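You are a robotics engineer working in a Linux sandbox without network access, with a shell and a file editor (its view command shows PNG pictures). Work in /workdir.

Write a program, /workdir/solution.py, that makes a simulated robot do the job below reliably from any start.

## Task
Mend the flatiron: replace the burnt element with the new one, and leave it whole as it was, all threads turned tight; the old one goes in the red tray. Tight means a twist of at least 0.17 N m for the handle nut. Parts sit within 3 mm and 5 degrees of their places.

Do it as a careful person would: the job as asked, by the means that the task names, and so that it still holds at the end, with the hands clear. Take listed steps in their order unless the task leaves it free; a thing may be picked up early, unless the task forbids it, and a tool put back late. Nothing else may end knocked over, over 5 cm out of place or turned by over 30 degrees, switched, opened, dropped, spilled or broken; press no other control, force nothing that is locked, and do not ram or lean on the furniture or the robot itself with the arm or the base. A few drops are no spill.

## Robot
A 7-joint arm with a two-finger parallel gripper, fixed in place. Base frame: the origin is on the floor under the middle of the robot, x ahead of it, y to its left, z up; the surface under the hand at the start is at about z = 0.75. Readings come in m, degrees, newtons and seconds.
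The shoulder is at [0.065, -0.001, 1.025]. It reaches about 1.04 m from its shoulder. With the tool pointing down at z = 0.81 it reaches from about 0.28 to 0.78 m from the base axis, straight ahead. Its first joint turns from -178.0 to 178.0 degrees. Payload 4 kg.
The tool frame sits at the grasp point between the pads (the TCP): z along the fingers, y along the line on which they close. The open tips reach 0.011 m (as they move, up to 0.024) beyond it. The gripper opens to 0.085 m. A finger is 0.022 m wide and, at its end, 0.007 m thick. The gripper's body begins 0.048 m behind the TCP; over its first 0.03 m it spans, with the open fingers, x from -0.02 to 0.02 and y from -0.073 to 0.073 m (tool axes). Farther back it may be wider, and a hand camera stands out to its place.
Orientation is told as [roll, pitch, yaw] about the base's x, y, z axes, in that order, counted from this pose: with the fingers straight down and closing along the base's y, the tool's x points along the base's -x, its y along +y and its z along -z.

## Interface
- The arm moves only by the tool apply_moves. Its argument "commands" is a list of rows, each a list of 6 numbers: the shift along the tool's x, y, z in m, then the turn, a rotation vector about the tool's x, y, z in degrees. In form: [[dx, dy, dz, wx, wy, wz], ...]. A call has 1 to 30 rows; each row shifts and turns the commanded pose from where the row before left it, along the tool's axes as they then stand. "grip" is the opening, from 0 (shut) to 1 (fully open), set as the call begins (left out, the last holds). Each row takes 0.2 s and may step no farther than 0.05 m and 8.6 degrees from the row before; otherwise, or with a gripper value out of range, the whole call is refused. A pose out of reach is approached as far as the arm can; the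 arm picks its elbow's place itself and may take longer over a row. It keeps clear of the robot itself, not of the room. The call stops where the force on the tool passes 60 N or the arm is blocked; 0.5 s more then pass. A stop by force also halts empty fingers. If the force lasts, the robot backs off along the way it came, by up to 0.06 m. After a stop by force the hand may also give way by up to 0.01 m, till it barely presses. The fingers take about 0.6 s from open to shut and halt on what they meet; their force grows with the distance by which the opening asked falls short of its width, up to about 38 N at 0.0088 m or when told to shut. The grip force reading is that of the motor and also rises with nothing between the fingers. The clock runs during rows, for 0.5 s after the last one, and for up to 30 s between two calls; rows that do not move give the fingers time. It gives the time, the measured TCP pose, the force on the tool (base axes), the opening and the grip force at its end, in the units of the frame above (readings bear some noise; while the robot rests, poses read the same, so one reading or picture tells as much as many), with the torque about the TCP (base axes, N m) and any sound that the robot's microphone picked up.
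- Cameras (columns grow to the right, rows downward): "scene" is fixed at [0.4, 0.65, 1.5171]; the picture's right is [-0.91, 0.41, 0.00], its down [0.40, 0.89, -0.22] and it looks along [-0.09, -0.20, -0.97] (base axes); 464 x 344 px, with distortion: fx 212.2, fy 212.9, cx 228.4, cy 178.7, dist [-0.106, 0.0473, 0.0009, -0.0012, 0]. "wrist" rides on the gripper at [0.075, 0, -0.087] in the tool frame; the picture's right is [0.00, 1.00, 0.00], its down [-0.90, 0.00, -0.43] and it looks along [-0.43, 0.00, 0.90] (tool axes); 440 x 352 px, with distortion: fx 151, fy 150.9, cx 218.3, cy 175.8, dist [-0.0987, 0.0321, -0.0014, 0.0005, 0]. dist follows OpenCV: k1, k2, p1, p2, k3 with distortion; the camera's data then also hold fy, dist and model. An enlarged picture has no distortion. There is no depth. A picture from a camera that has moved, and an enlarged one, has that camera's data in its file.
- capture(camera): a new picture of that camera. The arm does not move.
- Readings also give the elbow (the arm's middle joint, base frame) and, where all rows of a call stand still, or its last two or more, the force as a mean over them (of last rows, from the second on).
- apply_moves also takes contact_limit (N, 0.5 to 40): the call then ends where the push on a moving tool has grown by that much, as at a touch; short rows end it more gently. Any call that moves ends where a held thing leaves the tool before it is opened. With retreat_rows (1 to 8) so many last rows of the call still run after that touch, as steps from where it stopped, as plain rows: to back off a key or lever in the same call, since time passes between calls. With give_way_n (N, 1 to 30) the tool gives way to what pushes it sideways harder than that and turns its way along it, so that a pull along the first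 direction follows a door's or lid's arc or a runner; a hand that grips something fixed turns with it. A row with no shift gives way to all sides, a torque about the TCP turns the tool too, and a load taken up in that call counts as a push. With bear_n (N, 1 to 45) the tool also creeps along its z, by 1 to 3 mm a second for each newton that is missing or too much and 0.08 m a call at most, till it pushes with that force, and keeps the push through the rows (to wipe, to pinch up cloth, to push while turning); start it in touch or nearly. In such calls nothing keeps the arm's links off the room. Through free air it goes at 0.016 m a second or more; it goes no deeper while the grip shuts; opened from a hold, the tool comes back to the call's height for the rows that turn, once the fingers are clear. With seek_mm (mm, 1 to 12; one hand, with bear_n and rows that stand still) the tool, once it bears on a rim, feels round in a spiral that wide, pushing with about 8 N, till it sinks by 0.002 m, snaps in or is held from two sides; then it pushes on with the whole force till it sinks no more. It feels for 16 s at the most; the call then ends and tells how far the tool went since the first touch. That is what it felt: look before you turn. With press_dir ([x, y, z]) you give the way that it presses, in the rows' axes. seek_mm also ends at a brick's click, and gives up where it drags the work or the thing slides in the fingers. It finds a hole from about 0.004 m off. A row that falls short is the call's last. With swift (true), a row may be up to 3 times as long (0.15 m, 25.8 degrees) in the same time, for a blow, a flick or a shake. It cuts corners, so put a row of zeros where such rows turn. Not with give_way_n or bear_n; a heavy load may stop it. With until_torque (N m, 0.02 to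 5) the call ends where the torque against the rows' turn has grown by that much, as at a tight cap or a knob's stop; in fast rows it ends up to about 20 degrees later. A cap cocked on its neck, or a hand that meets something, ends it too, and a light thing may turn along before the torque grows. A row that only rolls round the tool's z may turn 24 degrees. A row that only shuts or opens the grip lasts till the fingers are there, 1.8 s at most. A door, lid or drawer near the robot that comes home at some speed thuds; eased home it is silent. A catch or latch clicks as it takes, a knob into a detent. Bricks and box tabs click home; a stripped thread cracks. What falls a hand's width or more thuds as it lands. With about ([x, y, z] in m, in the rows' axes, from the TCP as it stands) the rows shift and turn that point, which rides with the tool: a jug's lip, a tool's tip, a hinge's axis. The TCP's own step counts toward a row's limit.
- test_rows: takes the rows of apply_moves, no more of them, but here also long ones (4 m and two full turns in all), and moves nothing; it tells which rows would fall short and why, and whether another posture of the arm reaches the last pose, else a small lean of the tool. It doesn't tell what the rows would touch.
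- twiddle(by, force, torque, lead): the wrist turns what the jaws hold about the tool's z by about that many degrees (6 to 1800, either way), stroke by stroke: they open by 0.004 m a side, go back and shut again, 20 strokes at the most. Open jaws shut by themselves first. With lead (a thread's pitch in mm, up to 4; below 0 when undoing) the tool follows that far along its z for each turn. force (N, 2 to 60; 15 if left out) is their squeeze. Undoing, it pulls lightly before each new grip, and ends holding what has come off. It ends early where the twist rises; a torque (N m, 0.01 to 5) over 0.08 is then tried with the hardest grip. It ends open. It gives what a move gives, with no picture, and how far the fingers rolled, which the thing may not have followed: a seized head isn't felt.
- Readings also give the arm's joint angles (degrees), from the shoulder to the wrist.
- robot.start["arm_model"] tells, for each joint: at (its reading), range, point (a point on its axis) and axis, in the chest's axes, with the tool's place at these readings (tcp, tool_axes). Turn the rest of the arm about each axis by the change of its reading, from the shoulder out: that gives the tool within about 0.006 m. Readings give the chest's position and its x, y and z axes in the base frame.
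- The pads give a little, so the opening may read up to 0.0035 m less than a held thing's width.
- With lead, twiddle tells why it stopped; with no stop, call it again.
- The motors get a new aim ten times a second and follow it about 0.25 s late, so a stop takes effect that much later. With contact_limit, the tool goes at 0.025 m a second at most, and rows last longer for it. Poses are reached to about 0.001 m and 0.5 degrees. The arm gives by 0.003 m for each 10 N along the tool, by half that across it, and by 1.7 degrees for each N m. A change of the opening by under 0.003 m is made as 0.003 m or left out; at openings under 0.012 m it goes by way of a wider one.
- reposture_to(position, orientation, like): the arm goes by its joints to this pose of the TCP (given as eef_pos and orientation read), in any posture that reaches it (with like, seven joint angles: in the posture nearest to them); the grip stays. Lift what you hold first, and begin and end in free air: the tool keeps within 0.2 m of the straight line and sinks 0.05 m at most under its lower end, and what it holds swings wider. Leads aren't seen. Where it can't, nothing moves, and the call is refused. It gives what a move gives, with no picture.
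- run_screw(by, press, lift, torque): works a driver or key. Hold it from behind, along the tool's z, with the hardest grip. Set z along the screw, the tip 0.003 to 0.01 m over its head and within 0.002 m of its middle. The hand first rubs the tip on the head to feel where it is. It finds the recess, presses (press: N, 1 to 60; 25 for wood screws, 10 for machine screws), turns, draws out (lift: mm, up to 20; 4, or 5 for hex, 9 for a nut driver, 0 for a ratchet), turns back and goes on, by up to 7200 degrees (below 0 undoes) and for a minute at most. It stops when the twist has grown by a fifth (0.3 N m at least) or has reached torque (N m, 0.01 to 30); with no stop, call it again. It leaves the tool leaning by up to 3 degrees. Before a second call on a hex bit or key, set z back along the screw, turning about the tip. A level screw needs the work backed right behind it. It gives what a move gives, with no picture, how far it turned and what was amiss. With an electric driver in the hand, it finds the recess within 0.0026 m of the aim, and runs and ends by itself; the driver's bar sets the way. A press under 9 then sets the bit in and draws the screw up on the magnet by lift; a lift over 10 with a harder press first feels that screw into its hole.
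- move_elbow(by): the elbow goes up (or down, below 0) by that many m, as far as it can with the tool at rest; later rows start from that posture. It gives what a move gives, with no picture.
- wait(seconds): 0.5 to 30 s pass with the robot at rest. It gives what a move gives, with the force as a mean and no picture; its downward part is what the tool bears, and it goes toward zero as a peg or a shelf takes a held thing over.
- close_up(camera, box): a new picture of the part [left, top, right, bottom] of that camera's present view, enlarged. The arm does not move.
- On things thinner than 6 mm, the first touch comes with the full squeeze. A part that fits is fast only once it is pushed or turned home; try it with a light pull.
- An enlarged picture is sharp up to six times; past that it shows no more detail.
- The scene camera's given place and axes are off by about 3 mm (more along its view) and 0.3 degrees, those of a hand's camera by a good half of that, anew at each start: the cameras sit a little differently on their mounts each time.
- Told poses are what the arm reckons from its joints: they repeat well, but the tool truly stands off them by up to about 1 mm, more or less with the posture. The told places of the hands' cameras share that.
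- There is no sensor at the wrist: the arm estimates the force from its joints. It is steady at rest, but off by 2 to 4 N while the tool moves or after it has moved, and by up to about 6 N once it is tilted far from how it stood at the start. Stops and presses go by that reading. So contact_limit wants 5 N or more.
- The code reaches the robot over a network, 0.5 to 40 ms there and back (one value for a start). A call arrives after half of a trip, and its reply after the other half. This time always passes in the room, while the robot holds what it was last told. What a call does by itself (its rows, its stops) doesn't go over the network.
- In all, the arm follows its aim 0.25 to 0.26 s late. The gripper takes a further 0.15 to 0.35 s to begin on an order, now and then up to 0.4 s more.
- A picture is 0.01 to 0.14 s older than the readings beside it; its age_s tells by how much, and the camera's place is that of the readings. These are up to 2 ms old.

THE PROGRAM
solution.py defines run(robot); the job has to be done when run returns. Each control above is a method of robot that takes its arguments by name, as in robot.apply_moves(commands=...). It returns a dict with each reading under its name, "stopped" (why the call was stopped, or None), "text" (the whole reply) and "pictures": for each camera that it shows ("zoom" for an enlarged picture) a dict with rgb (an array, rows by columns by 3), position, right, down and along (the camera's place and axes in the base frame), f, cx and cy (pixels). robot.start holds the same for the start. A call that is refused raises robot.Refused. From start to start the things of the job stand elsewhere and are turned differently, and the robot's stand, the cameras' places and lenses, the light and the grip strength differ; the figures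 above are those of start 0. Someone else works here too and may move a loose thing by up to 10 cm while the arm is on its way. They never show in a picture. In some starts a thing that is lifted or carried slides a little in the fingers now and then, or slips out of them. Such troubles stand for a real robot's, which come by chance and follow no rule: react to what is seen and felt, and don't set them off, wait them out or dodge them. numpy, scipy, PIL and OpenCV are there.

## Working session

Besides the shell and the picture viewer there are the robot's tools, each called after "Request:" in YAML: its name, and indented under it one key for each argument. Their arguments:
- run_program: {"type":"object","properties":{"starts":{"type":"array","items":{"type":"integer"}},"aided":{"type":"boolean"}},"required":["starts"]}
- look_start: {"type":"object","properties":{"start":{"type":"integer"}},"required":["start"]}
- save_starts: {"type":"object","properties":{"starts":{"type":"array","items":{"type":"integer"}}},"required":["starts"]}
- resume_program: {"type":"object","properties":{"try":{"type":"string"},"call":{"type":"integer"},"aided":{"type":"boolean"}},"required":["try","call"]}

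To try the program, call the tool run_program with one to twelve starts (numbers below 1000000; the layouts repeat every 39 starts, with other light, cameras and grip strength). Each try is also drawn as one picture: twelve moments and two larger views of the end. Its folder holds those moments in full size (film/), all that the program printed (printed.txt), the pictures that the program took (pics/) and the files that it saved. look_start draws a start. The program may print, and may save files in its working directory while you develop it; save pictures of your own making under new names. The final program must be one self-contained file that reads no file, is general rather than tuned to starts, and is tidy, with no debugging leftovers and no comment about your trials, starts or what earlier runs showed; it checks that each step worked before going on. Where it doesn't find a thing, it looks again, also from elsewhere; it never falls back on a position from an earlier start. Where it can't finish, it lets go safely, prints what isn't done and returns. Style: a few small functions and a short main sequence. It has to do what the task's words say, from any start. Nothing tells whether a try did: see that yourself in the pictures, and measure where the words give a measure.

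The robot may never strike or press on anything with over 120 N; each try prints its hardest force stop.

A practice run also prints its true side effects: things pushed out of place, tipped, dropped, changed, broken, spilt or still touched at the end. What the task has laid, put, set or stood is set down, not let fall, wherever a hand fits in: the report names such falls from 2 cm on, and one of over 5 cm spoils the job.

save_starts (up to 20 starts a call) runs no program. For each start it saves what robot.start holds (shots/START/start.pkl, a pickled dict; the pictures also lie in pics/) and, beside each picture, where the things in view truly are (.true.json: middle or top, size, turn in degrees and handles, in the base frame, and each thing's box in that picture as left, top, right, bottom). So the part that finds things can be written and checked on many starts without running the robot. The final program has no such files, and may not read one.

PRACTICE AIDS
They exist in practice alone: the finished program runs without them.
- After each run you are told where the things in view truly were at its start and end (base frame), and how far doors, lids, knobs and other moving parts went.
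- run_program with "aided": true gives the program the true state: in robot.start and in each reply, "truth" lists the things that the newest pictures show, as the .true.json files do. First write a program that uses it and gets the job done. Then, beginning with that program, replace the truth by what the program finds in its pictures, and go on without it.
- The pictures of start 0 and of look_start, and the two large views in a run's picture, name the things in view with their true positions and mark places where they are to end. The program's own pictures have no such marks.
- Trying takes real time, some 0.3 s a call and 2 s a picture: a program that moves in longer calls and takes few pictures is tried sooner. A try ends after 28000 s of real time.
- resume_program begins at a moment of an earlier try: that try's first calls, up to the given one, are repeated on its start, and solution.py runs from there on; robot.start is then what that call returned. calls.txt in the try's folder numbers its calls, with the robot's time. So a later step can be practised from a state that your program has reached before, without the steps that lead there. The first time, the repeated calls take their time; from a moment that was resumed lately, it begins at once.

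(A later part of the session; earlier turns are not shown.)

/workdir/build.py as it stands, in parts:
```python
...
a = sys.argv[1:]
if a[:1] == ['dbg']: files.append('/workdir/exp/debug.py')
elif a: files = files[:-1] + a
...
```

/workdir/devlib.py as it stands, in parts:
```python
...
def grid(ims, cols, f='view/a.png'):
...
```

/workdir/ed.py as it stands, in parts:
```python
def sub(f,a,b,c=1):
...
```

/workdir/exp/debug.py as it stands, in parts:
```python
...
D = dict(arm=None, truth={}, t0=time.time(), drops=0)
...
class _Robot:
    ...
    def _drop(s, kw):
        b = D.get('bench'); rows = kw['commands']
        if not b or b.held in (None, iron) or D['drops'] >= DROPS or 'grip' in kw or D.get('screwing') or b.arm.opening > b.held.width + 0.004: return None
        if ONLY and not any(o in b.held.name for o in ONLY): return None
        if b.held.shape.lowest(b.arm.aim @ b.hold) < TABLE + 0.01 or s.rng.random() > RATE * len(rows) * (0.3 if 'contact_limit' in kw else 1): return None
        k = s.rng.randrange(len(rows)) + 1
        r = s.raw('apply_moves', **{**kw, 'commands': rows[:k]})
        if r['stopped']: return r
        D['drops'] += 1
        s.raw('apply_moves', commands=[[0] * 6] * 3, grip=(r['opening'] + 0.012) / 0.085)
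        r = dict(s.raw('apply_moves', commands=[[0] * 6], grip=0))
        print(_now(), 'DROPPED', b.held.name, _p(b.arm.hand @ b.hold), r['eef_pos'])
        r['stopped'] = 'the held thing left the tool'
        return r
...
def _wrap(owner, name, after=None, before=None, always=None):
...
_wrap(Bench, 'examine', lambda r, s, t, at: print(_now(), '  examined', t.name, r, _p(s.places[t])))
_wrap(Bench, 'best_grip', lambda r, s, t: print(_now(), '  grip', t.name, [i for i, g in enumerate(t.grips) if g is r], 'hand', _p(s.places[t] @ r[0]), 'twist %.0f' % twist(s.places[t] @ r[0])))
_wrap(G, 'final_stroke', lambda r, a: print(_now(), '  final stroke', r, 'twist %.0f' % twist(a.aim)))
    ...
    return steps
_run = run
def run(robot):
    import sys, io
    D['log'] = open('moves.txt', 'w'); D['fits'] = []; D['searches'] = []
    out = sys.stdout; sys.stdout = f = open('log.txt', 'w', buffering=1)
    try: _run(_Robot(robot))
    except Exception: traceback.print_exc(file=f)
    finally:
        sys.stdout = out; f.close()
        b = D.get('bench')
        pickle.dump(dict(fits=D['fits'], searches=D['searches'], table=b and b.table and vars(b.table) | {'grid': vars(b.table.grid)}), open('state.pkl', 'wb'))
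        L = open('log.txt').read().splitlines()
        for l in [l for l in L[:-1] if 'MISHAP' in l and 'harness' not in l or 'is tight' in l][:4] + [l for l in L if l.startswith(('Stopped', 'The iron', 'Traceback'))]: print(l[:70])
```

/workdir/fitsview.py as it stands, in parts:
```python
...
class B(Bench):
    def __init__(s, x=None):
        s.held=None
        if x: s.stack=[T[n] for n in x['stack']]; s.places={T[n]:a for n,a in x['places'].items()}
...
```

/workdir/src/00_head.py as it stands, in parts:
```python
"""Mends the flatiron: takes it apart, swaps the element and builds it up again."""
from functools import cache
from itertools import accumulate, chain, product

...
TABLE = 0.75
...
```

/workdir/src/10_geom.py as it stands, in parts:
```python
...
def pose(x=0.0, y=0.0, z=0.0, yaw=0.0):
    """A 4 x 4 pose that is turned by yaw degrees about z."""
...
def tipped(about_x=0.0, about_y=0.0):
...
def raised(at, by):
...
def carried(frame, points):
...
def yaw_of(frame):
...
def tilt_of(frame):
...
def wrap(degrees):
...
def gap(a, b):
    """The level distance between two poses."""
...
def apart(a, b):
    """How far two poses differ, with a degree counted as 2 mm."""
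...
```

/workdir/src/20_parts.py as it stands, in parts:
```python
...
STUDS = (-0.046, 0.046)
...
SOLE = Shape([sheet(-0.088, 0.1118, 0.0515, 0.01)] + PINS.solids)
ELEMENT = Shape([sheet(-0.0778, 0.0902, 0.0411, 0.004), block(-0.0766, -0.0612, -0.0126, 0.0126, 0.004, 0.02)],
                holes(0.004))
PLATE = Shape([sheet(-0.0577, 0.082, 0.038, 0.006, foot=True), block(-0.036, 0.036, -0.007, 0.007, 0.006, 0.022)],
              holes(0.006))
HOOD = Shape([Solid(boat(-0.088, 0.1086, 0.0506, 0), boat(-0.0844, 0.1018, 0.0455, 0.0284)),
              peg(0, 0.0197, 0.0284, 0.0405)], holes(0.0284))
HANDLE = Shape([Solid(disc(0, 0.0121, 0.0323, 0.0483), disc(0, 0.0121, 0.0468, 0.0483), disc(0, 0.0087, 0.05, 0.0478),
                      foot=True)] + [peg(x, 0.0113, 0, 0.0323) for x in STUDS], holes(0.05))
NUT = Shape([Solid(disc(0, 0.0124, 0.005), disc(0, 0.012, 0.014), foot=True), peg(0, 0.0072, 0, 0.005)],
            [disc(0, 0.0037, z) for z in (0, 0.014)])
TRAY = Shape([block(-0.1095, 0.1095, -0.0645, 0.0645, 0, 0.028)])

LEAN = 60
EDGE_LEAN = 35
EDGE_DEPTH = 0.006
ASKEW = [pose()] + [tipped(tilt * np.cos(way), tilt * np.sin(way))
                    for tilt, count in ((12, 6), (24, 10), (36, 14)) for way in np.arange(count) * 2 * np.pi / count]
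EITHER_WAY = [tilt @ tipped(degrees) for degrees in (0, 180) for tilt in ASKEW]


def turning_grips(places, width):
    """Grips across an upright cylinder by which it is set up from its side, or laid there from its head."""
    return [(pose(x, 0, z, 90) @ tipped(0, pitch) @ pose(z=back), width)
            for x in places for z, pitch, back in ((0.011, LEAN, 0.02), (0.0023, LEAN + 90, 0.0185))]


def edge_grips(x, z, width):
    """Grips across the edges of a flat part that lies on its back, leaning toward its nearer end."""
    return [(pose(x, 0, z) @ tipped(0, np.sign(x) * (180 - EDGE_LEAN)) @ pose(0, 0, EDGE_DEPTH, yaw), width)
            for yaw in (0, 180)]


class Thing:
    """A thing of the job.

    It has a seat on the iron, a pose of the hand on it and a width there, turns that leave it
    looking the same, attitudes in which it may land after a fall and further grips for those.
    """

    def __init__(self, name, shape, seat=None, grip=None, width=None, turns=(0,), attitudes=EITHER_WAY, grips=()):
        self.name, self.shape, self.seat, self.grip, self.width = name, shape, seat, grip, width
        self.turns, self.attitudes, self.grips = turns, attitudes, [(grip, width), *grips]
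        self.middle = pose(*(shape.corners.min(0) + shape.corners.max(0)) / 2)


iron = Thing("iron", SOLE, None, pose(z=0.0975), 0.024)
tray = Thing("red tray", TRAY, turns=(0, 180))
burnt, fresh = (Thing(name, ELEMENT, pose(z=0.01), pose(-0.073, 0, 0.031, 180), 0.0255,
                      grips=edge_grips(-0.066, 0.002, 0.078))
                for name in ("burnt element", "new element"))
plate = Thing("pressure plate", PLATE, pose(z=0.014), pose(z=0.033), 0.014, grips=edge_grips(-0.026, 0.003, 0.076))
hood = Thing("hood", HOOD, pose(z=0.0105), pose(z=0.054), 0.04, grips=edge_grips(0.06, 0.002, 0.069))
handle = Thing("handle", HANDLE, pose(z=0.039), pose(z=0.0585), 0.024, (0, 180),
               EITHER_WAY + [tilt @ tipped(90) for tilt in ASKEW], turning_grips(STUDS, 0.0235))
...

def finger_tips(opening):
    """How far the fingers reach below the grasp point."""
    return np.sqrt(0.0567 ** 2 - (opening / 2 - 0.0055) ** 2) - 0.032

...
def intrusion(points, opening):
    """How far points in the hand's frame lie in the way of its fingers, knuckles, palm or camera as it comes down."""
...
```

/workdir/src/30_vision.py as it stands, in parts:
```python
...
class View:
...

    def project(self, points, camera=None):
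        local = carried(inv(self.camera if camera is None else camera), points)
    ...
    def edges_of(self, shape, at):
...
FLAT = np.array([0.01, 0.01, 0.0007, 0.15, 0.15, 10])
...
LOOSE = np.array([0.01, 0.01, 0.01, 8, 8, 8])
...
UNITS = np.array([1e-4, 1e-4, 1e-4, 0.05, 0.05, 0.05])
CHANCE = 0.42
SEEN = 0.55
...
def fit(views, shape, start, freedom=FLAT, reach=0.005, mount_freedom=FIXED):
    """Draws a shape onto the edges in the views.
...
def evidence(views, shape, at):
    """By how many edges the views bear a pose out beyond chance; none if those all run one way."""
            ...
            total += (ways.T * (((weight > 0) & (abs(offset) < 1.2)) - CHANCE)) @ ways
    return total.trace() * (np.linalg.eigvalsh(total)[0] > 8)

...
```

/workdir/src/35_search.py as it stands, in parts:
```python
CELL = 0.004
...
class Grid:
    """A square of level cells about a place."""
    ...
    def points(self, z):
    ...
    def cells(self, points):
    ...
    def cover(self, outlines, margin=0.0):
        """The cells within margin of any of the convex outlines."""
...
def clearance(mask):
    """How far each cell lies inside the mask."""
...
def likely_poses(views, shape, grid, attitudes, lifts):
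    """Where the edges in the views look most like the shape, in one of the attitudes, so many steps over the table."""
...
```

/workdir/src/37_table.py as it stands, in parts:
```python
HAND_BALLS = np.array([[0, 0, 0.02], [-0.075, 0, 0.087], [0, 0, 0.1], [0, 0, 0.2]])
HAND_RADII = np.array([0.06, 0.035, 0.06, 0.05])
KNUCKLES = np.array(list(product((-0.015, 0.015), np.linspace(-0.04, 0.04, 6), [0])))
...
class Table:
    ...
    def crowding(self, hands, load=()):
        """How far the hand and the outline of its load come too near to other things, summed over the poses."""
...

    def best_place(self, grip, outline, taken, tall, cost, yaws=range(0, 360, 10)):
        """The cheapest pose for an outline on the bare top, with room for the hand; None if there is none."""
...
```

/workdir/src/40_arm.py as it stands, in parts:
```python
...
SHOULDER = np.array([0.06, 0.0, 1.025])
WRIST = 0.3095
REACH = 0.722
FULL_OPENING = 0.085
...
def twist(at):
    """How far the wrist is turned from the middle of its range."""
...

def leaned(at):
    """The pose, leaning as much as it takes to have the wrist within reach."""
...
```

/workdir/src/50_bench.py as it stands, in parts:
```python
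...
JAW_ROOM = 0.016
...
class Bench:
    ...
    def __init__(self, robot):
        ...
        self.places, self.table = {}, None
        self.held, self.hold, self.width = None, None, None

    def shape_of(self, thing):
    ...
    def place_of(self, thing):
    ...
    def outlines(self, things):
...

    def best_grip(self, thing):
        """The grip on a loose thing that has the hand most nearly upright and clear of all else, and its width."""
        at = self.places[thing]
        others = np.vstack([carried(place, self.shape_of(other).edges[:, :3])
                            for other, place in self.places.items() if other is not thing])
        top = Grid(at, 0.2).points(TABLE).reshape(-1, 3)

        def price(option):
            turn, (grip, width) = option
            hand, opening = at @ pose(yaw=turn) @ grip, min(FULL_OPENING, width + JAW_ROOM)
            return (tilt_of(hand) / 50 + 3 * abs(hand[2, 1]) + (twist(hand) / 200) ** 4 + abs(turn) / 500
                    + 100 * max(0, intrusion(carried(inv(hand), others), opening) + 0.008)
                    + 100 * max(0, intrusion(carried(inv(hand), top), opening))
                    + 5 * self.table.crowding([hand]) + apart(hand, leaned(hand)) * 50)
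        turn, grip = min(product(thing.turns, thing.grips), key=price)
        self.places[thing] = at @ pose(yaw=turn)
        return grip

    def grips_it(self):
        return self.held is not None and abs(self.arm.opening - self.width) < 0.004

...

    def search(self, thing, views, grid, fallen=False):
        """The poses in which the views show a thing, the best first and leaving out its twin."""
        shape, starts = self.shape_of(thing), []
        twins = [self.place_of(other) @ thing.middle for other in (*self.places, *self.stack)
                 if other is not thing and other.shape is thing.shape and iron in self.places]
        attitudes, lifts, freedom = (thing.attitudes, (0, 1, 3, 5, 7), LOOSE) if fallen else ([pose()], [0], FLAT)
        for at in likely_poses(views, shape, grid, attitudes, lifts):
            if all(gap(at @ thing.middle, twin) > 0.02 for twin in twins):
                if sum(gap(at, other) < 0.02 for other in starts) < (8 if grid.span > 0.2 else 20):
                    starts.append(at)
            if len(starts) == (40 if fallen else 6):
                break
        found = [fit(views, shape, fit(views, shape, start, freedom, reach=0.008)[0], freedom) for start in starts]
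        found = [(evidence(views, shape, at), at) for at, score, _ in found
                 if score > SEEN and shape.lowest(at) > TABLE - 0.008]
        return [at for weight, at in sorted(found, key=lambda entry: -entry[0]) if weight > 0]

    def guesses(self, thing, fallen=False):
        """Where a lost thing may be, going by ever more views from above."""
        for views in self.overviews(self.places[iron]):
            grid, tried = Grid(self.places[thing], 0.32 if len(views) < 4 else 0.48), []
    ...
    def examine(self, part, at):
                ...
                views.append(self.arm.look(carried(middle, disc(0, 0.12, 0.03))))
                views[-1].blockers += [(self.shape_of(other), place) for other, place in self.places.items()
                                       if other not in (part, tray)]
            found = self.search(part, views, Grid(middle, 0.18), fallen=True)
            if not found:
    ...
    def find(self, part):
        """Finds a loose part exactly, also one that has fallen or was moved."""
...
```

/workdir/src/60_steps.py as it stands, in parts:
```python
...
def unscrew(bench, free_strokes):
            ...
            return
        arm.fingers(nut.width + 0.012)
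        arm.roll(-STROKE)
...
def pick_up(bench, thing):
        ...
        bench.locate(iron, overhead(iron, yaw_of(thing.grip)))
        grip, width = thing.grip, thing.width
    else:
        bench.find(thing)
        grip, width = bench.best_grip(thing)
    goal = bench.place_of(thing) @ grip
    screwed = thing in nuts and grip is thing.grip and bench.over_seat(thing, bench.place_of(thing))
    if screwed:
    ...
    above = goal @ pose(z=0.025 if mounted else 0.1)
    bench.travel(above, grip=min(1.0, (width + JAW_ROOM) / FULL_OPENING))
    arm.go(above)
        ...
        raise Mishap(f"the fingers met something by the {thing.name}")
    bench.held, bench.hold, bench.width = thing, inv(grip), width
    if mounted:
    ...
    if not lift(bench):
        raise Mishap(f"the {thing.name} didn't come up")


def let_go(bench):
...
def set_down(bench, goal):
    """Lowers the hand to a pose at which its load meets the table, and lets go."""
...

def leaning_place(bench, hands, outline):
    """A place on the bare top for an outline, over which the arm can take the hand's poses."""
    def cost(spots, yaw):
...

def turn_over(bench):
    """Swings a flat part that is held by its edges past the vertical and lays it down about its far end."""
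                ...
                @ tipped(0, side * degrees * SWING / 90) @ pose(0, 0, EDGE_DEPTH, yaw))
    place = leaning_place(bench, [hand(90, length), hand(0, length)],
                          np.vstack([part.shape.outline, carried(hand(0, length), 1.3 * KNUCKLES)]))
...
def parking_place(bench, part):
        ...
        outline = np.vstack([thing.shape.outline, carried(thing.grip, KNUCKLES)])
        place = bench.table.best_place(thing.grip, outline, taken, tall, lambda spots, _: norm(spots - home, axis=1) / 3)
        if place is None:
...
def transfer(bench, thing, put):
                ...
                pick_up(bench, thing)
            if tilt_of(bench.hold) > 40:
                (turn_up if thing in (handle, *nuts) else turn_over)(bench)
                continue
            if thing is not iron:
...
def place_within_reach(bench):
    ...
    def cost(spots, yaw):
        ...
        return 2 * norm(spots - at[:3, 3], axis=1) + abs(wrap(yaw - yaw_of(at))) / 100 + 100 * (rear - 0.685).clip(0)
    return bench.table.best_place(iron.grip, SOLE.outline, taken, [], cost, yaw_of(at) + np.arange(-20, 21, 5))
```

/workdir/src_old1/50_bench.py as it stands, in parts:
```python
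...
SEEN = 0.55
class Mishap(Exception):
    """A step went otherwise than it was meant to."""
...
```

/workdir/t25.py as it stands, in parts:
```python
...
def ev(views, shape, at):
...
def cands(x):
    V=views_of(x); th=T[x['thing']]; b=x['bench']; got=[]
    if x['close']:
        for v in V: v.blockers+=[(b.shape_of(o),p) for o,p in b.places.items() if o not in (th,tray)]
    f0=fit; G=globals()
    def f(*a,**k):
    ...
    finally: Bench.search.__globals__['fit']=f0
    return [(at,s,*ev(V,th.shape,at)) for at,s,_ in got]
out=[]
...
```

```bash
cd /workdir && python3 - <<'EOF'
from ed import sub
s=open('src/20_parts.py').read()
a=s.index('LEAN = 60'); b=s.index('def finger_tips')
s=s[:a]+'''EDGE_LEAN = 35
EDGE_DEPTH = 0.006
ASKEW = [pose()] + [tipped(tilt * np.cos(way), tilt * np.sin(way))
                    for tilt, count in ((12, 6), (24, 10), (36, 14)) for way in np.arange(count) * 2 * np.pi / count]
EITHER_WAY = [tilt @ tipped(degrees) for degrees in (0, 180) for tilt in ASKEW]
Grip = namedtuple("Grip", "hand width")


def top_grips(width, hand, shifts=(0,), yaws=(0, 180)):
    return [Grip(hand @ pose(x, yaw=yaw), width) for x in shifts for yaw in yaws]


def round_grips(width, places):
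    """Grips across an upright cylinder, from beside it and from under it."""
    stations = ((60, 0.01, 0.02), (90, 0.01, 0.017), (120, 0.008, 0.02), (150, 0.0023, 0.0185), (180, 0.002, 0.016))
    return [Grip(pose(x, 0, z, 90) @ tipped(0, pitch) @ pose(z=back), width)
            for x in places for pitch, z, back in stations]


def edge_grips(width, x):
    """Grips across the edges of a flat part that lies on its back, leaning toward its nearer end."""
    return top_grips(width, pose(x, 0, 0.0025) @ tipped(0, np.sign(x) * (180 - EDGE_LEAN)) @ pose(z=EDGE_DEPTH))


class Thing:
    """A thing of the job.

    It has a seat on the iron, grips (the proper one first, then makeshifts for after a fall),
    turns that leave it looking the same and attitudes in which it may land.
    """

    def __init__(self, name, shape, seat=None, grips=(), turns=(0,), attitudes=EITHER_WAY):
        self.name, self.shape, self.seat, self.turns, self.attitudes = name, shape, seat, turns, attitudes
        self.grips, self.grip = grips, grips and grips[0].hand
        self.middle = pose(*(shape.corners.min(0) + shape.corners.max(0)) / 2)


iron = Thing("iron", SOLE, grips=top_grips(0.024, pose(z=0.0975)))
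tray = Thing("red tray", TRAY, turns=(0, 180))
burnt, fresh = (Thing(name, ELEMENT, pose(z=0.01),
                      top_grips(0.0255, pose(-0.073, 0, 0.031, 180)) + edge_grips(0.078, -0.066))
                for name in ("burnt element", "new element"))
plate = Thing("pressure plate", PLATE, pose(z=0.014),
              top_grips(0.014, pose(z=0.033), (0, -0.024, 0.024)) + edge_grips(0.076, -0.026))
hood = Thing("hood", HOOD, pose(z=0.0105),
             top_grips(0.04, pose(z=0.054), yaws=range(0, 360, 45)) + edge_grips(0.069, 0.06))
handle = Thing("handle", HANDLE, pose(z=0.039),
               top_grips(0.024, pose(z=0.0585), (0, -0.03, 0.03), [0]) + round_grips(0.0235, STUDS),
               (0, 180), EITHER_WAY + [tilt @ tipped(90) for tilt in ASKEW])
nuts = [Thing(name, NUT, pose(x, 0, 0.089), [Grip(pose(z=0.03), 0.0245), *round_grips(0.0245, [0])],
              range(-180, 180, 5), [tipped(degrees) for degrees in range(0, 181, 45)])
        for name, x in zip(("rear nut", "front nut"), STUDS)]


'''+s[b:]
open('src/20_parts.py','w').write(s)
sub('00','from functools import cache\n','from collections import namedtuple\nfrom functools import cache\n')
sub('30','CHANCE = 0.42','CHANCE = 0.35')
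sub('30','[0] > 8)','[0] > 4)')
sub('30','''    def project(self''','''    def discount(self, shape, at):
        """Notes a known thing, whose edges are no sign of another."""
        width = int(0.006 * self.focal[0] / norm(self.camera[:3, 3] - at[:3, 3]))
        for centre in self.project(carried(at, self.edges_of(shape, at)[:, :3])).round():
            cv2.circle(self.open, np.int32(centre).tolist(), width, 0, -1)
        if shape is not TRAY:
            self.blockers.append((shape, at))

    def project(self''')
s=open('src/37_table.py').read()
a=s.index('    def best_place(')
s=s[:a]+'''    def best_place(self, hands, outline, taken, tall, cost, yaws=range(0, 360, 10)):
        """The cheapest pose for an outline on the bare top, with room for the hand's poses; None if there is none."""
        outline = np.vstack([outline.mean(0) + share * (outline - outline.mean(0)) for share in (1, 0.6, 0.2)])
        space = clearance(self.top & ~self.grid.cover(taken))
        room = np.minimum(self.room, clearance(~self.grid.cover(tall)))
        spots = self.grid.points(TABLE)[::2, ::2][space[::2, ::2] > 0.015]
        best, lowest = None, np.inf
        for yaw in yaws:
            beside = space[self.grid.cells(spots[:, None] + carried(pose(yaw=yaw), outline))].min(1)
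            price = np.where(beside < CELL, np.inf, cost(spots, yaw) + 300 * (0.035 - beside).clip(0) ** 2)
            for hand in pose(yaw=yaw) @ np.array(hands):
                above = room[self.grid.cells(spots[:, None] + carried(hand, HAND_BALLS))] - HAND_RADII
                price += 300 * (0.04 - above.min(1)).clip(0) ** 2 + strain(hand, spots)
            if price.min() < lowest:
                best, lowest = pose(*spots[price.argmin()], yaw), price.min()
        return best


'''
open('src/37_table.py','w').write(s)
sub('40','''def leaned(at):''','''def strain(hand, shifts=0.0):
    """How awkward a pose of the hand is for the arm, or the pose after each of some shifts."""
    out = hand[:3, 3] + shifts - SHOULDER
    reach = norm(out + WRIST * hand[:3, 2], axis=-1)
    turned = abs(wrap(180 - np.degrees(np.arctan2(out[..., 1], out[..., 0])) + yaw_of(hand)))
    beyond = np.max([reach - REACH, 0.34 - reach, 0.33 - norm(out[..., :2], axis=-1), (turned - 160) / 500], axis=0)
    return 0.0005 * turned + 10 * (abs(reach - 0.53) - 0.135).clip(0) + 500 * beyond.clip(0)


def leaned(at):''')
sub('50','self.held, self.hold, self.width = None, None, None','self.held, self.grip, self.hold, self.failed = None, None, None, []')
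s=open('src/50_bench.py').read()
a=s.index('    def best_grip('); b=s.index('    def grips_it')
s=s[:a]+'''    def best_grip(self, thing):
        """The grip on a loose thing that is clear of all else, about upright and least in need of regripping."""
        at = self.places[thing]
        others = np.vstack([carried(place, self.shape_of(other).edges[:, :3])
                            for other, place in self.places.items() if other is not thing])
        top = Grid(at, 0.2).points(TABLE).reshape(-1, 3)

        def price(option):
            turn, grip = option
            hand, opening = at @ pose(yaw=turn) @ grip.hand, min(FULL_OPENING, grip.width + JAW_ROOM)
            regrips = (grip is not thing.grips[0]) + round(tilt_of(grip.hand)) // 90
            return (regrips + (tilt_of(hand) / 40) ** 3 + 3 * abs(hand[2, 1]) + abs(turn) / 500 + strain(hand) / 3
                    + 200 * max(0, intrusion(carried(inv(hand), others), opening) + 0.006)
                    + 200 * max(0, intrusion(carried(inv(hand), top), opening)) + 5 * self.table.crowding([hand])
                    + sum(max(0, 1.5 - 15 * apart(hand, failed)) for failed in self.failed))
        turn, grip = min(product(thing.turns, thing.grips), key=price)
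        self.places[thing] = at @ pose(yaw=turn)
        return grip

'''+s[b:]
a=s.index('    def search(self'); b=s.index('    def guesses')
s=s[:a]+'''    def search(self, thing, views, grid, fallen=False):
        """The poses in which the views show a thing, the best first."""
        shape, starts = self.shape_of(thing), [self.places[thing]] if fallen else []
        attitudes, lifts, freedom = (thing.attitudes, (0, 1, 3, 5, 7), LOOSE) if fallen else ([pose()], [0], FLAT)
        views = [view.discounting([(self.shape_of(other), at) for other, at in self.places.items() if other is not thing])
                 for view in views]
        for at in likely_poses(views, shape, grid, attitudes, lifts):
            if len(starts) < (40 if fallen else 6) and sum(gap(at, other) < 0.02 for other in starts) < 10:
                starts.append(at)

        def tried(start):
            at, score, _ = fit(views, shape, fit(views, shape, start, freedom, reach=0.008)[0], freedom)
            return evidence(views, shape, at) * (score > (CHANCE if fallen else SEEN)), at
        found = sorted(map(tried, starts), key=lambda entry: -entry[0])
        if fallen:
            found += [tried(at @ thing.middle @ tipped(180) @ inv(thing.middle)) for _, at in found[:3]]
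        return [at for weight, at in sorted(found, key=lambda entry: -entry[0])
                if weight > 0 and shape.lowest(at) > TABLE - 0.02 * grid.span]

'''+s[b:]
s=s.replace('''                views[-1].blockers += [(self.shape_of(other), place) for other, place in self.places.items()
                                       if other not in (part, tray)]
''','')
s=s.replace('abs(self.arm.opening - self.width)','abs(self.arm.opening - self.grip.width)')
open('src/50_bench.py','w').write(s)
sub('30','''    def discount(self, shape, at):
        """Notes a known thing, whose edges are no sign of another."""
        width = int(0.006 * self.focal[0] / norm(self.camera[:3, 3] - at[:3, 3]))
        for centre in self.project(carried(at, self.edges_of(shape, at)[:, :3])).round():
            cv2.circle(self.open, np.int32(centre).tolist(), width, 0, -1)
        if shape is not TRAY:
            self.blockers.append((shape, at))
''','''    def discounting(self, placed):
        """A copy in which known things hide what lies behind them, and their edges are no sign of another."""
        view = copy(self)
        view.open, view.blockers = self.open.copy(), self.blockers + [item for item in placed if item[0] is not TRAY]
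        for shape, at in placed:
            width = int(0.006 * self.focal[0] / norm(self.camera[:3, 3] - at[:3, 3]))
            for centre in self.project(carried(at, self.edges_of(shape, at)[:, :3])):
                cv2.circle(view.open, np.int32(centre.round()).tolist(), width, 0, -1)
        return view
''')
sub('00','from functools','from copy import copy\nfrom functools')
# steps
sub('60','nut.width + 0.012','bench.grip.width + 0.012',9)
sub('60','''        grip, width = thing.grip, thing.width
    else:
        bench.find(thing)
        grip, width = bench.best_grip(thing)
    goal = bench.place_of(thing) @ grip
    screwed = thing in nuts and grip is thing.grip and''','''        grip = thing.grips[0]
    else:
        bench.find(thing)
        grip = bench.best_grip(thing)
    goal = bench.place_of(thing) @ grip.hand
    bench.failed.append(goal)
    screwed = thing in nuts and grip is thing.grips[0] and''')
sub('60','(width + JAW_ROOM)','(grip.width + JAW_ROOM)')
sub('60','bench.held, bench.hold, bench.width = thing, inv(grip), width','bench.held, bench.grip, bench.hold = thing, grip, inv(grip.hand)')
sub('60','''        raise Mishap(f"the {thing.name} didn't come up")
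''','''        raise Mishap(f"the {thing.name} didn't come up")
    bench.failed.clear()
''')
s=open('src/60_steps.py').read()
a=s.index('def leaning_place('); b=s.index('def turn_over')
s=s[:a]+'''def turning_place(bench, hands, outline):
    """A place in the open for an outline, over which the hand can take some poses."""
    taken, here = bench.outlines(bench.places), bench.arm.aim[:3, 3]
    place = bench.table.best_place(hands, outline, taken, taken, lambda spots, _: norm(spots - here, axis=1) / 3)
    if place is None:
        raise Mishap(f"no room to turn the {bench.held.name}")
    return place


def turn_up(bench):
    """Sets down a part that is held in a makeshift grip, as near to upright as the hand can lean it."""
    part, pitch = bench.held, round(tilt_of(bench.hold))
    hand = tipped(0, pitch % 90)
    hand = raised(hand, -part.shape.lowest(hand @ bench.hold))
    regrip = hand @ bench.hold @ part.grip if pitch < 90 else hand @ tipped(0, -30 - pitch % 90)
    outline = np.vstack([carried(hand @ bench.hold, part.shape.corners), carried(hand, KNUCKLES)])
    set_down(bench, turning_place(bench, [hand, regrip], outline) @ hand)


'''+s[b:]
s=s.replace('''    place = leaning_place(bench, [hand(90, length), hand(0, length)],''','''    place = turning_place(bench, [hand(90, length), hand(0, length), part.grip],''')
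s=s.replace('''best_place(thing.grip, outline, taken, tall, lambda''','''best_place([thing.grip], outline, taken, tall, lambda''')
s=s.replace('''best_place(iron.grip,''','''best_place([iron.grip],''')
s=s.replace('''            if tilt_of(bench.hold) > 40:
                (turn_up if thing in (handle, *nuts) else turn_over)(bench)
''','''            if bench.grip is not thing.grips[0]:
                (turn_over if bench.grip.width > 0.05 else turn_up)(bench)
''')
open('src/60_steps.py','w').write(s)
sub('exp/debug.py',"s.places[t] @ r[0]), 'twist %.0f' % twist(s.places[t] @ r[0])","s.places[t] @ r.hand), 'twist %.0f' % twist(s.places[t] @ r.hand)")
sub('exp/debug.py',"b.held.width","b.grip.width")
sub('exp/debug.py',"_run = run\n","""_transfer = transfer
def transfer(bench, thing, put):
    D['mishaps'] = 0
    return _transfer(bench, thing, put)
class _Cap(BaseException): pass
def _count(b, t):
    D['mishaps'] += 1
    if D['mishaps'] > 6: print('Stopped by the harness on', t.name); raise _Cap
_wrap(G, 'pick_up', before=_count)
_run = run
""")
sub('exp/debug.py',"    except Exception: traceback","    except _Cap: pass\n    except Exception: traceback")
sub('./fitsview.py',"s.held=None","s.held=None; s.failed=[]")
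sub('./t25.py',"""    if x['close']:
        for v in V: v.blockers+=[(b.shape_of(o),p) for o,p in b.places.items() if o not in (th,tray)]
""","""    W=[v.discounting([(b.shape_of(o),p) for o,p in b.places.items() if o is not th]) for v in V]
""")
sub('./t25.py',"*ev(V,th.shape,at)","*ev(W,th.shape,at)")
EOF
cat > ds.sh <<'EOF'
python3 t25.py /tmp/c1.pkl 024_start44:161,184,193 024_start71:89,107,116 024_start55:103,274,283 024_start40:89 023_start52:196,202,225,370 & python3 t25.py /tmp/c2.pkl 024_start41:91,206 024_start63:206 023_start60:301,307 023_start52:566 023_start39:451; wait; python3 t26.py /tmp/c1.pkl /tmp/c2.pkl
EOF
bash ds.sh
```

```text
44 161 nt nut C 9s T: s0.84 ev0.84 e3  83/170 e4 132 (0.36 0.42 0.763 t178) | F: s0.86 ev0.86 e3  59/125 e4  99 (0.36 0.42 0.745 t7)
44 184 nt nut C 7s T: s0.50 ev0.55 e3  11/ 46 e4  25 (0.11 0.64 0.762 t89) | F: s0.53 ev0.47 e3   6/ 50 e4  27 (0.24 0.64 0.755 t93)
44 193 nt nut O 10s T: s0.55 ev0.43 e3  10/ 32 e4  12 (0.12 0.64 0.749 t2) | F: s0.44 ev0.30 e3   0/  8 e4   1 (0.17 0.81 0.844 t50)
71 89 ar nut C 7s T: s0.73 ev0.69 e3  46/ 97 e4  69 (0.29 0.37 0.800 t176) | F: s0.75 ev0.67 e3  31/ 76 e4  55 (0.29 0.38 0.784 t6)
71 107 ar nut C 7s T: s0.48 ev0.51 e3  15/ 42 e4  22 (0.34 0.55 0.762 t88) | F: s0.42 ev0.39 e3  10/ 25 e4  -1 (0.33 0.55 0.753 t6)
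71 116 ar nut O 7s T: s0.47 ev0.34 e3   4/ 24 e4  -1 (0.33 0.56 0.745 t4) | F: s0.34 ev0.33 e3   1/  4 e4  -4 (0.53 0.63 0.768 t37)
55 103 ar nut C 6s T: s0.72 ev0.67 e3  39/ 96 e4  70 (0.53 0.44 0.840 t5) | F: s0.47 ev0.44 e3  20/ 51 e4  15 (0.52 0.44 0.858 t174)
55 274  plate C 21s T: s0.80 ev0.78 e3 136/500 e4 382 (0.45 0.45 0.760 t18) | F: s0.65 ev0.63 e3  85/286 e4 193 (0.45 0.45 0.772 t171)
55 283  plate O 36s T:  | F: s0.57 ev0.44 e3  17/163 e4  98 (0.26 0.71 0.801 t156)
40 89 ar nut C 7s T: s0.85 ev0.83 e3  80/165 e4 128 (0.63 0.25 0.764 t177) | F: s0.73 ev0.66 e3  55/120 e4  85 (0.63 0.26 0.767 t159)
52 196 nt nut O 9s T: s0.51 ev0.48 e3  17/ 42 e4  18 (0.48 0.44 0.847 t41) | F: s0.42 ev0.40 e3   4/ 18 e4   3 (0.59 0.73 0.843 t51)
52 202 nt nut C 10s T:  | F: s0.76 ev0.75 e3  25/ 55 e4  41 (0.68 0.22 0.748 t26)
52 225 nt nut C 9s T:  | F: s0.00 ev0.00 e3  -0/ -0 e4  -0 (0.48 0.43 0.868 t1)
52 370 nt nut C 8s T:  | F: s0.08 ev0.03 e3 -27/-36 e4 -55 (0.07 0.35 0.763 t93)
41 91 ar nut C 9s T: s0.85 ev0.84 e3  61/124 e4  97 (0.45 0.41 0.750 t12) | F: s0.52 ev0.51 e3  32/ 68 e4  32 (0.45 0.41 0.769 t170)
41 206 handle C 29s T: s0.83 ev0.80 e3 109/578 e4 457 (0.28 0.28 0.762 t90) | F: s0.55 ev0.52 e3  51/341 e4 217 (0.28 0.28 0.770 t103)
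63 206 handle C 29s T: s0.75 ev0.79 e3 113/507 e4 384 (0.55 0.32 0.801 t91) | F: s0.54 ev0.31 e3   1/253 e4 129 (0.53 0.35 0.761 t11)
60 301  plate O 40s T: s0.82 ev0.77 e3 105/413 e4 322 (0.44 0.29 0.770 t177) | F: s0.44 ev0.34 e3  10/113 e4  12 (0.28 0.46 0.795 t147)
60 307  plate C 20s T: s0.83 ev0.83 e3 137/446 e4 347 (0.44 0.29 0.772 t180) | F: s0.61 ev0.60 e3 131/373 e4 243 (0.44 0.29 0.766 t0)
52 566 hood C 21s T: s0.94 ev0.95 e3 232/703 e4 576 (0.48 0.56 0.749 t0) | F: s0.34 ev0.33 e3   5/ 21 e4 -26 (0.49 0.54 0.906 t144)
39 451 nt nut O 8s T: s0.87 ev0.83 e3  58/121 e4  95 (0.18 0.42 0.747 t0) | F: s0.35 ev0.34 e3   5/ 15 e4 -12 (0.17 0.42 0.796 t0)
```

```bash
cd /workdir && ls && wc -l src/* && cat build.py && cat src/00_head* src/10_geom* src/20_parts*
```

```text
P.json
all.txt
base.py
build.py
calib2.py
calib_shapes.py
dev.py
devlib.py
ds.sh
ed.py
ev.sh
exp
fitsview.py
lg.sh
mm.py
mont.py
ortho.py
pics
runs
shapes_dev.py
shots
solution.py
src
src_old1
src_old2
start0
t1.py
t10.py
t11.py
t12.py
t13.py
t14.py
t15.py
t16.py
t17.py
t18.py
t19.py
t2.py
t20.py
t21.py
t22.py
t23.py
t24.py
t25.py
t26.py
t27.py
t3.py
t4.py
t5.py
t6.py
t7.py
t8.py
t9.py
tab.py
view
   20 src/00_head.py
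  152 src/10_geom.py
  111 src/20_parts.py
  148 src/30_vision.py
   76 src/35_search.py
   73 src/37_table.py
  164 src/40_arm.py
  261 src/50_bench.py
  335 src/60_steps.py
   37 src/90_main.py
 1377 total
import sys, glob
# build.py            -> final file;  build.py dbg [drops rate seed only,only] -> with diagnostics;  build.py file -> experiment in place of main
files = sorted(glob.glob('/workdir/src/*.py'))
a = sys.argv[1:]
if a[:1] == ['dbg']: files.append('/workdir/exp/debug.py')
elif a: files = files[:-1] + a
text = ''.join(open(f).read() for f in files).rstrip() + '\n'
if a[:1] == ['dbg']:
    o = a[1:] + ['0', '0.01', '0', ''][len(a) - 1:]
    text = text.replace('DROPS = 0 ', 'DROPS, RATE, SEED, ONLY = %s, %s, %s, %r ' % (*o[:3], [x for x in o[3].split(',') if x]))
open('/workdir/solution.py', 'w').write(text)
"""Mends the flatiron: takes it apart, swaps the element and builds it up again."""
from collections import namedtuple
from copy import copy
from functools import cache
from itertools import accumulate, chain, product

import cv2
import numpy as np
from numpy.linalg import inv, norm
from scipy import fft, ndimage
from scipy.spatial import ConvexHull
from scipy.spatial.transform import Rotation

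TABLE = 0.75


class Mishap(Exception):
    """A step went otherwise than it was meant to."""


# ---------------------------------------------------------------- geometry

def pose(x=0.0, y=0.0, z=0.0, yaw=0.0):
    """A 4 x 4 pose that is turned by yaw degrees about z."""
    c, s = np.cos(np.radians(yaw)), np.sin(np.radians(yaw))
    return np.array([[c, -s, 0, x], [s, c, 0, y], [0, 0, 1, z], [0, 0, 0, 1.0]])


def nudge(six):
    """The pose of a shift (m) and a rotation vector (degrees)."""
    frame = np.eye(4)
    frame[:3, :3] = Rotation.from_rotvec(np.radians(six[3:])).as_matrix()
    frame[:3, 3] = six[:3]
    return frame


def tipped(about_x=0.0, about_y=0.0):
    return nudge(np.r_[0, 0, 0, about_x, about_y, 0])


def raised(at, by):
    return pose(z=by) @ at


def at_height(at, z):
    return raised(at, z - at[2, 3])


def six_of(frame):
    return np.r_[frame[:3, 3], Rotation.from_matrix(frame[:3, :3]).as_rotvec(degrees=True)]


def carried(frame, points):
    return points @ frame[:3, :3].T + frame[:3, 3]


def yaw_of(frame):
    return np.degrees(np.arctan2(frame[1, 0], frame[0, 0]))


def tilt_of(frame):
    return np.degrees(np.arccos(np.clip(frame[2, 2], -1, 1)))


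def wrap(degrees):
    return (degrees + 180) % 360 - 180


def gap(a, b):
    """The level distance between two poses."""
    return norm(a[:2, 3] - b[:2, 3])


def apart(a, b):
    """How far two poses differ, with a degree counted as 2 mm."""
    return norm(six_of(inv(a) @ b) * [1, 1, 1, 0.002, 0.002, 0.002])


def ring(x, y, z):
    return np.column_stack(np.broadcast_arrays(x, y, z)).astype(float)


def boat(back, nose, half, z, widest=-0.026):
    """The outline that soleplate, element, pressure plate and hood share."""
    aft, fore = np.linspace(1, 0, 3, endpoint=False), np.linspace(0, 1, 10)
    x = np.r_[widest + (back - widest) * aft, widest + (nose - widest) * fore]
    y = half * np.r_[1 - 0.126 * aft ** 1.6, np.maximum(1 - fore ** 2, 0.025)]
    return ring(np.r_[x, x[::-1]], np.r_[-y, y[::-1]], z)


def disc(x, radius, z, stretch=0.0):
    angle = np.radians(np.arange(7.5, 360, 15))
    return ring(x + radius * np.cos(angle) + stretch * np.sign(np.cos(angle)), radius * np.sin(angle), z)


def oblong(x0, x1, y0, y1, z):
    return ring([x0, x1, x1, x0], [y0, y0, y1, y1], z)


def along(a, b, spacing=0.002):
    """Points on the segments from a to b, about evenly spaced, with their directions."""
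    length = norm(b - a, axis=1)
    ends = np.cumsum(length)
    count = max(12, int(ends[-1] / spacing))
    s = (np.arange(count) + 0.5) * ends[-1] / count
    k = np.searchsorted(ends, s)
    way = (b - a)[k] / length[k, None]
    return np.hstack([b[k] - way * (ends[k] - s)[:, None], way])


class Solid:
    """A convex body, given by its rims from the bottom up; the one that it rests on shows only with foot."""

    def __init__(self, *rims, foot=False):
        self.rims, self.foot = rims, foot
        self.planes = np.unique(ConvexHull(np.vstack(rims)).equations.round(5), axis=0)

    def hides(self, points, eye):
        depth = points @ self.planes[:, :3].T + self.planes[:, 3] + 0.0003
        rate = (eye - points) @ self.planes[:, :3].T + 1e-12
        t = -depth / rate
        return np.where(rate < 0, t, 0).max(1).clip(0) < np.where(rate > 0, t, 1).min(1).clip(None, 1)

    def flanks(self, eye):
        """The upright edges along which the body turns away from the eye."""
        edges = []
        for low, high in zip(self.rims, self.rims[1:]):
            facing = (np.cross(np.roll(low, -1, 0) - low, high - low) * (eye - low)).sum(1) > 0
            turn = facing != np.roll(facing, 1)
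            if turn.any() and high[0, 2] - low[0, 2] > 0.005:
                edges.append(along(low[turn], high[turn]))
        return edges


def block(x0, x1, y0, y1, z0, z1):
    return Solid(oblong(x0, x1, y0, y1, z0), oblong(x0, x1, y0, y1, z1))


def peg(x, radius, z0, z1):
    return Solid(disc(x, radius, z0), disc(x, radius, z1), foot=True)


class Shape:
    """Solids and flat marks: what a thing shows of edges, and what it hides."""

    def __init__(self, solids, marks=()):
        self.solids, self.marks = list(solids), list(marks)
        self.edges, self.under_edges = (np.vstack([along(loop, np.roll(loop, -1, 0)) for loop in self.marks + [
            rim for solid in self.solids for rim in solid.rims[::way][not solid.foot:]]]) for way in (1, -1))
        self.corners = np.vstack([rim for solid in self.solids for rim in solid.rims])
        hull = self.corners[ConvexHull(self.corners[:, :2]).vertices] * [1, 1, 0]
        self.outline = along(hull, np.roll(hull, -1, 0), 0.012)[:, :3]

    def lowest(self, at):
        return carried(at, self.corners)[:, 2].min()

    def hides(self, points, eye):
        return np.any([solid.hides(points, eye) for solid in self.solids], axis=0)

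    def seen_from(self, eye):
        flanks = [edges for solid in self.solids for edges in solid.flanks(eye)]
        edges = np.vstack([self.edges if eye[2] > 0 else self.under_edges] + flanks)
        return edges[~self.hides(edges[:, :3], eye)]


def joined(placed):
    """One shape made of (shape, pose) pairs."""
    solids = [Solid(*(carried(at, rim) for rim in solid.rims), foot=solid.foot)
              for shape, at in placed for solid in shape.solids]
    return Shape(solids, [carried(at, mark) for shape, at in placed for mark in shape.marks])


# ---------------------------------------------------------------- the things
# A part's frame lies on its underside midway between the studs, x toward the nose.

STUDS = (-0.046, 0.046)
STUD_TOP = 0.0976
TRAY_FLOOR = 0.004


def holes(top):
    return [disc(x, 0.0036, z) for x in STUDS for z in (0, top)]


def sheet(back, nose, half, thick, foot=False):
    return Solid(boat(back, nose, half, 0), boat(back, nose, half, thick), foot=foot)


PINS = Shape([Solid(disc(x, 0.0029, 0.01), disc(x, 0.0029, 0.0953), disc(x, 0.0018, STUD_TOP)) for x in STUDS])
SOLE = Shape([sheet(-0.088, 0.1118, 0.0515, 0.01)] + PINS.solids)
ELEMENT = Shape([sheet(-0.0778, 0.0902, 0.0411, 0.004), block(-0.0766, -0.0612, -0.0126, 0.0126, 0.004, 0.02)],
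                holes(0.004))
PLATE = Shape([sheet(-0.0577, 0.082, 0.038, 0.006, foot=True), block(-0.036, 0.036, -0.007, 0.007, 0.006, 0.022)],
              holes(0.006))
HOOD = Shape([Solid(boat(-0.088, 0.1086, 0.0506, 0), boat(-0.0844, 0.1018, 0.0455, 0.0284)),
              peg(0, 0.0197, 0.0284, 0.0405)], holes(0.0284))
HANDLE = Shape([Solid(disc(0, 0.0121, 0.0323, 0.0483), disc(0, 0.0121, 0.0468, 0.0483), disc(0, 0.0087, 0.05, 0.0478),
                      foot=True)] + [peg(x, 0.0113, 0, 0.0323) for x in STUDS], holes(0.05))
NUT = Shape([Solid(disc(0, 0.0124, 0.005), disc(0, 0.012, 0.014), foot=True), peg(0, 0.0072, 0, 0.005)],
            [disc(0, 0.0037, z) for z in (0, 0.014)])
TRAY = Shape([block(-0.1095, 0.1095, -0.0645, 0.0645, 0, 0.028)])


EDGE_LEAN = 35
EDGE_DEPTH = 0.006
ASKEW = [pose()] + [tipped(tilt * np.cos(way), tilt * np.sin(way))
                    for tilt, count in ((12, 6), (24, 10), (36, 14)) for way in np.arange(count) * 2 * np.pi / count]
EITHER_WAY = [tilt @ tipped(degrees) for degrees in (0, 180) for tilt in ASKEW]
Grip = namedtuple("Grip", "hand width")


def top_grips(width, hand, shifts=(0,), yaws=(0, 180)):
    return [Grip(hand @ pose(x, yaw=yaw), width) for x in shifts for yaw in yaws]


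def round_grips(width, places):
    """Grips across an upright cylinder, from beside it and from under it."""
    stations = ((60, 0.01, 0.02), (90, 0.01, 0.017), (120, 0.008, 0.02), (150, 0.0023, 0.0185), (180, 0.002, 0.016))
    return [Grip(pose(x, 0, z, 90) @ tipped(0, pitch) @ pose(z=back), width)
            for x in places for pitch, z, back in stations]


def edge_grips(width, x):
    """Grips across the edges of a flat part that lies on its back, leaning toward its nearer end."""
    return top_grips(width, pose(x, 0, 0.0025) @ tipped(0, np.sign(x) * (180 - EDGE_LEAN)) @ pose(z=EDGE_DEPTH))


class Thing:
    """A thing of the job.

    It has a seat on the iron, grips (the proper one first, then makeshifts for after a fall),
    turns that leave it looking the same and attitudes in which it may land.
    """

    def __init__(self, name, shape, seat=None, grips=(), turns=(0,), attitudes=EITHER_WAY):
        self.name, self.shape, self.seat, self.turns, self.attitudes = name, shape, seat, turns, attitudes
        self.grips, self.grip = grips, grips and grips[0].hand
        self.middle = pose(*(shape.corners.min(0) + shape.corners.max(0)) / 2)


iron = Thing("iron", SOLE, grips=top_grips(0.024, pose(z=0.0975)))
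tray = Thing("red tray", TRAY, turns=(0, 180))
burnt, fresh = (Thing(name, ELEMENT, pose(z=0.01),
                      top_grips(0.0255, pose(-0.073, 0, 0.031, 180)) + edge_grips(0.078, -0.066))
                for name in ("burnt element", "new element"))
plate = Thing("pressure plate", PLATE, pose(z=0.014),
              top_grips(0.014, pose(z=0.033), (0, -0.024, 0.024)) + edge_grips(0.076, -0.026))
hood = Thing("hood", HOOD, pose(z=0.0105),
             top_grips(0.04, pose(z=0.054), yaws=range(0, 360, 45)) + edge_grips(0.069, 0.06))
handle = Thing("handle", HANDLE, pose(z=0.039),
               top_grips(0.024, pose(z=0.0585), (0, -0.03, 0.03), [0]) + round_grips(0.0235, STUDS),
               (0, 180), EITHER_WAY + [tilt @ tipped(90) for tilt in ASKEW])
nuts = [Thing(name, NUT, pose(x, 0, 0.089), [Grip(pose(z=0.03), 0.0245), *round_grips(0.0245, [0])],
              range(-180, 180, 5), [tipped(degrees) for degrees in range(0, 181, 45)])
        for name, x in zip(("rear nut", "front nut"), STUDS)]


def finger_tips(opening):
    """How far the fingers reach below the grasp point."""
    return np.sqrt(0.0567 ** 2 - (opening / 2 - 0.0055) ** 2) - 0.032


def hand_shape(opening):
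    """Palm, pads, fingers and knuckles."""
    half, tip = opening / 2, finger_tips(opening)
    solids = [block(-0.021, 0.021, -0.075, 0.075, 0.056, 0.08), block(-0.038, 0.038, -0.075, 0.075, 0.075, 0.085)]
    for side in (-1, 1):
        solids += [block(-0.012, 0.012, side * (half - 0.0005), side * (half + 0.008), -0.0005 - tip, 0.038 - tip),
                   block(-0.009, 0.009, side * (half + 0.002), side * (half + 0.016), 0.008 - tip, 0.04 - tip),
                   Solid(oblong(-0.0205, 0.0205, side * (half + 0.0005), side * (half + 0.022), 0.037 - tip),
                         oblong(-0.0205, 0.0205, side * 0.0055, side * 0.075, 0.065))]
    return Shape(solids)


def intrusion(points, opening):
    """How far points in the hand's frame lie in the way of its fingers, knuckles, palm or camera as it comes down."""
    half, tip = opening / 2, finger_tips(opening)
    boxes = [(-0.011, 0.011, half + 0.012, -tip), (-0.021, 0.021, half + 0.025, 0.037 - tip),
             (-0.021, 0.021, 0.075, 0.048), (-0.04, 0.04, 0.045, 0.075), (-0.1, 0, 0.03, 0.065)]
    x, y, z = points.T
    return max(np.min([x - x0, x1 - x, y1 - abs(y), z - z0], axis=0).max() for x0, x1, y1, z0 in boxes)
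```

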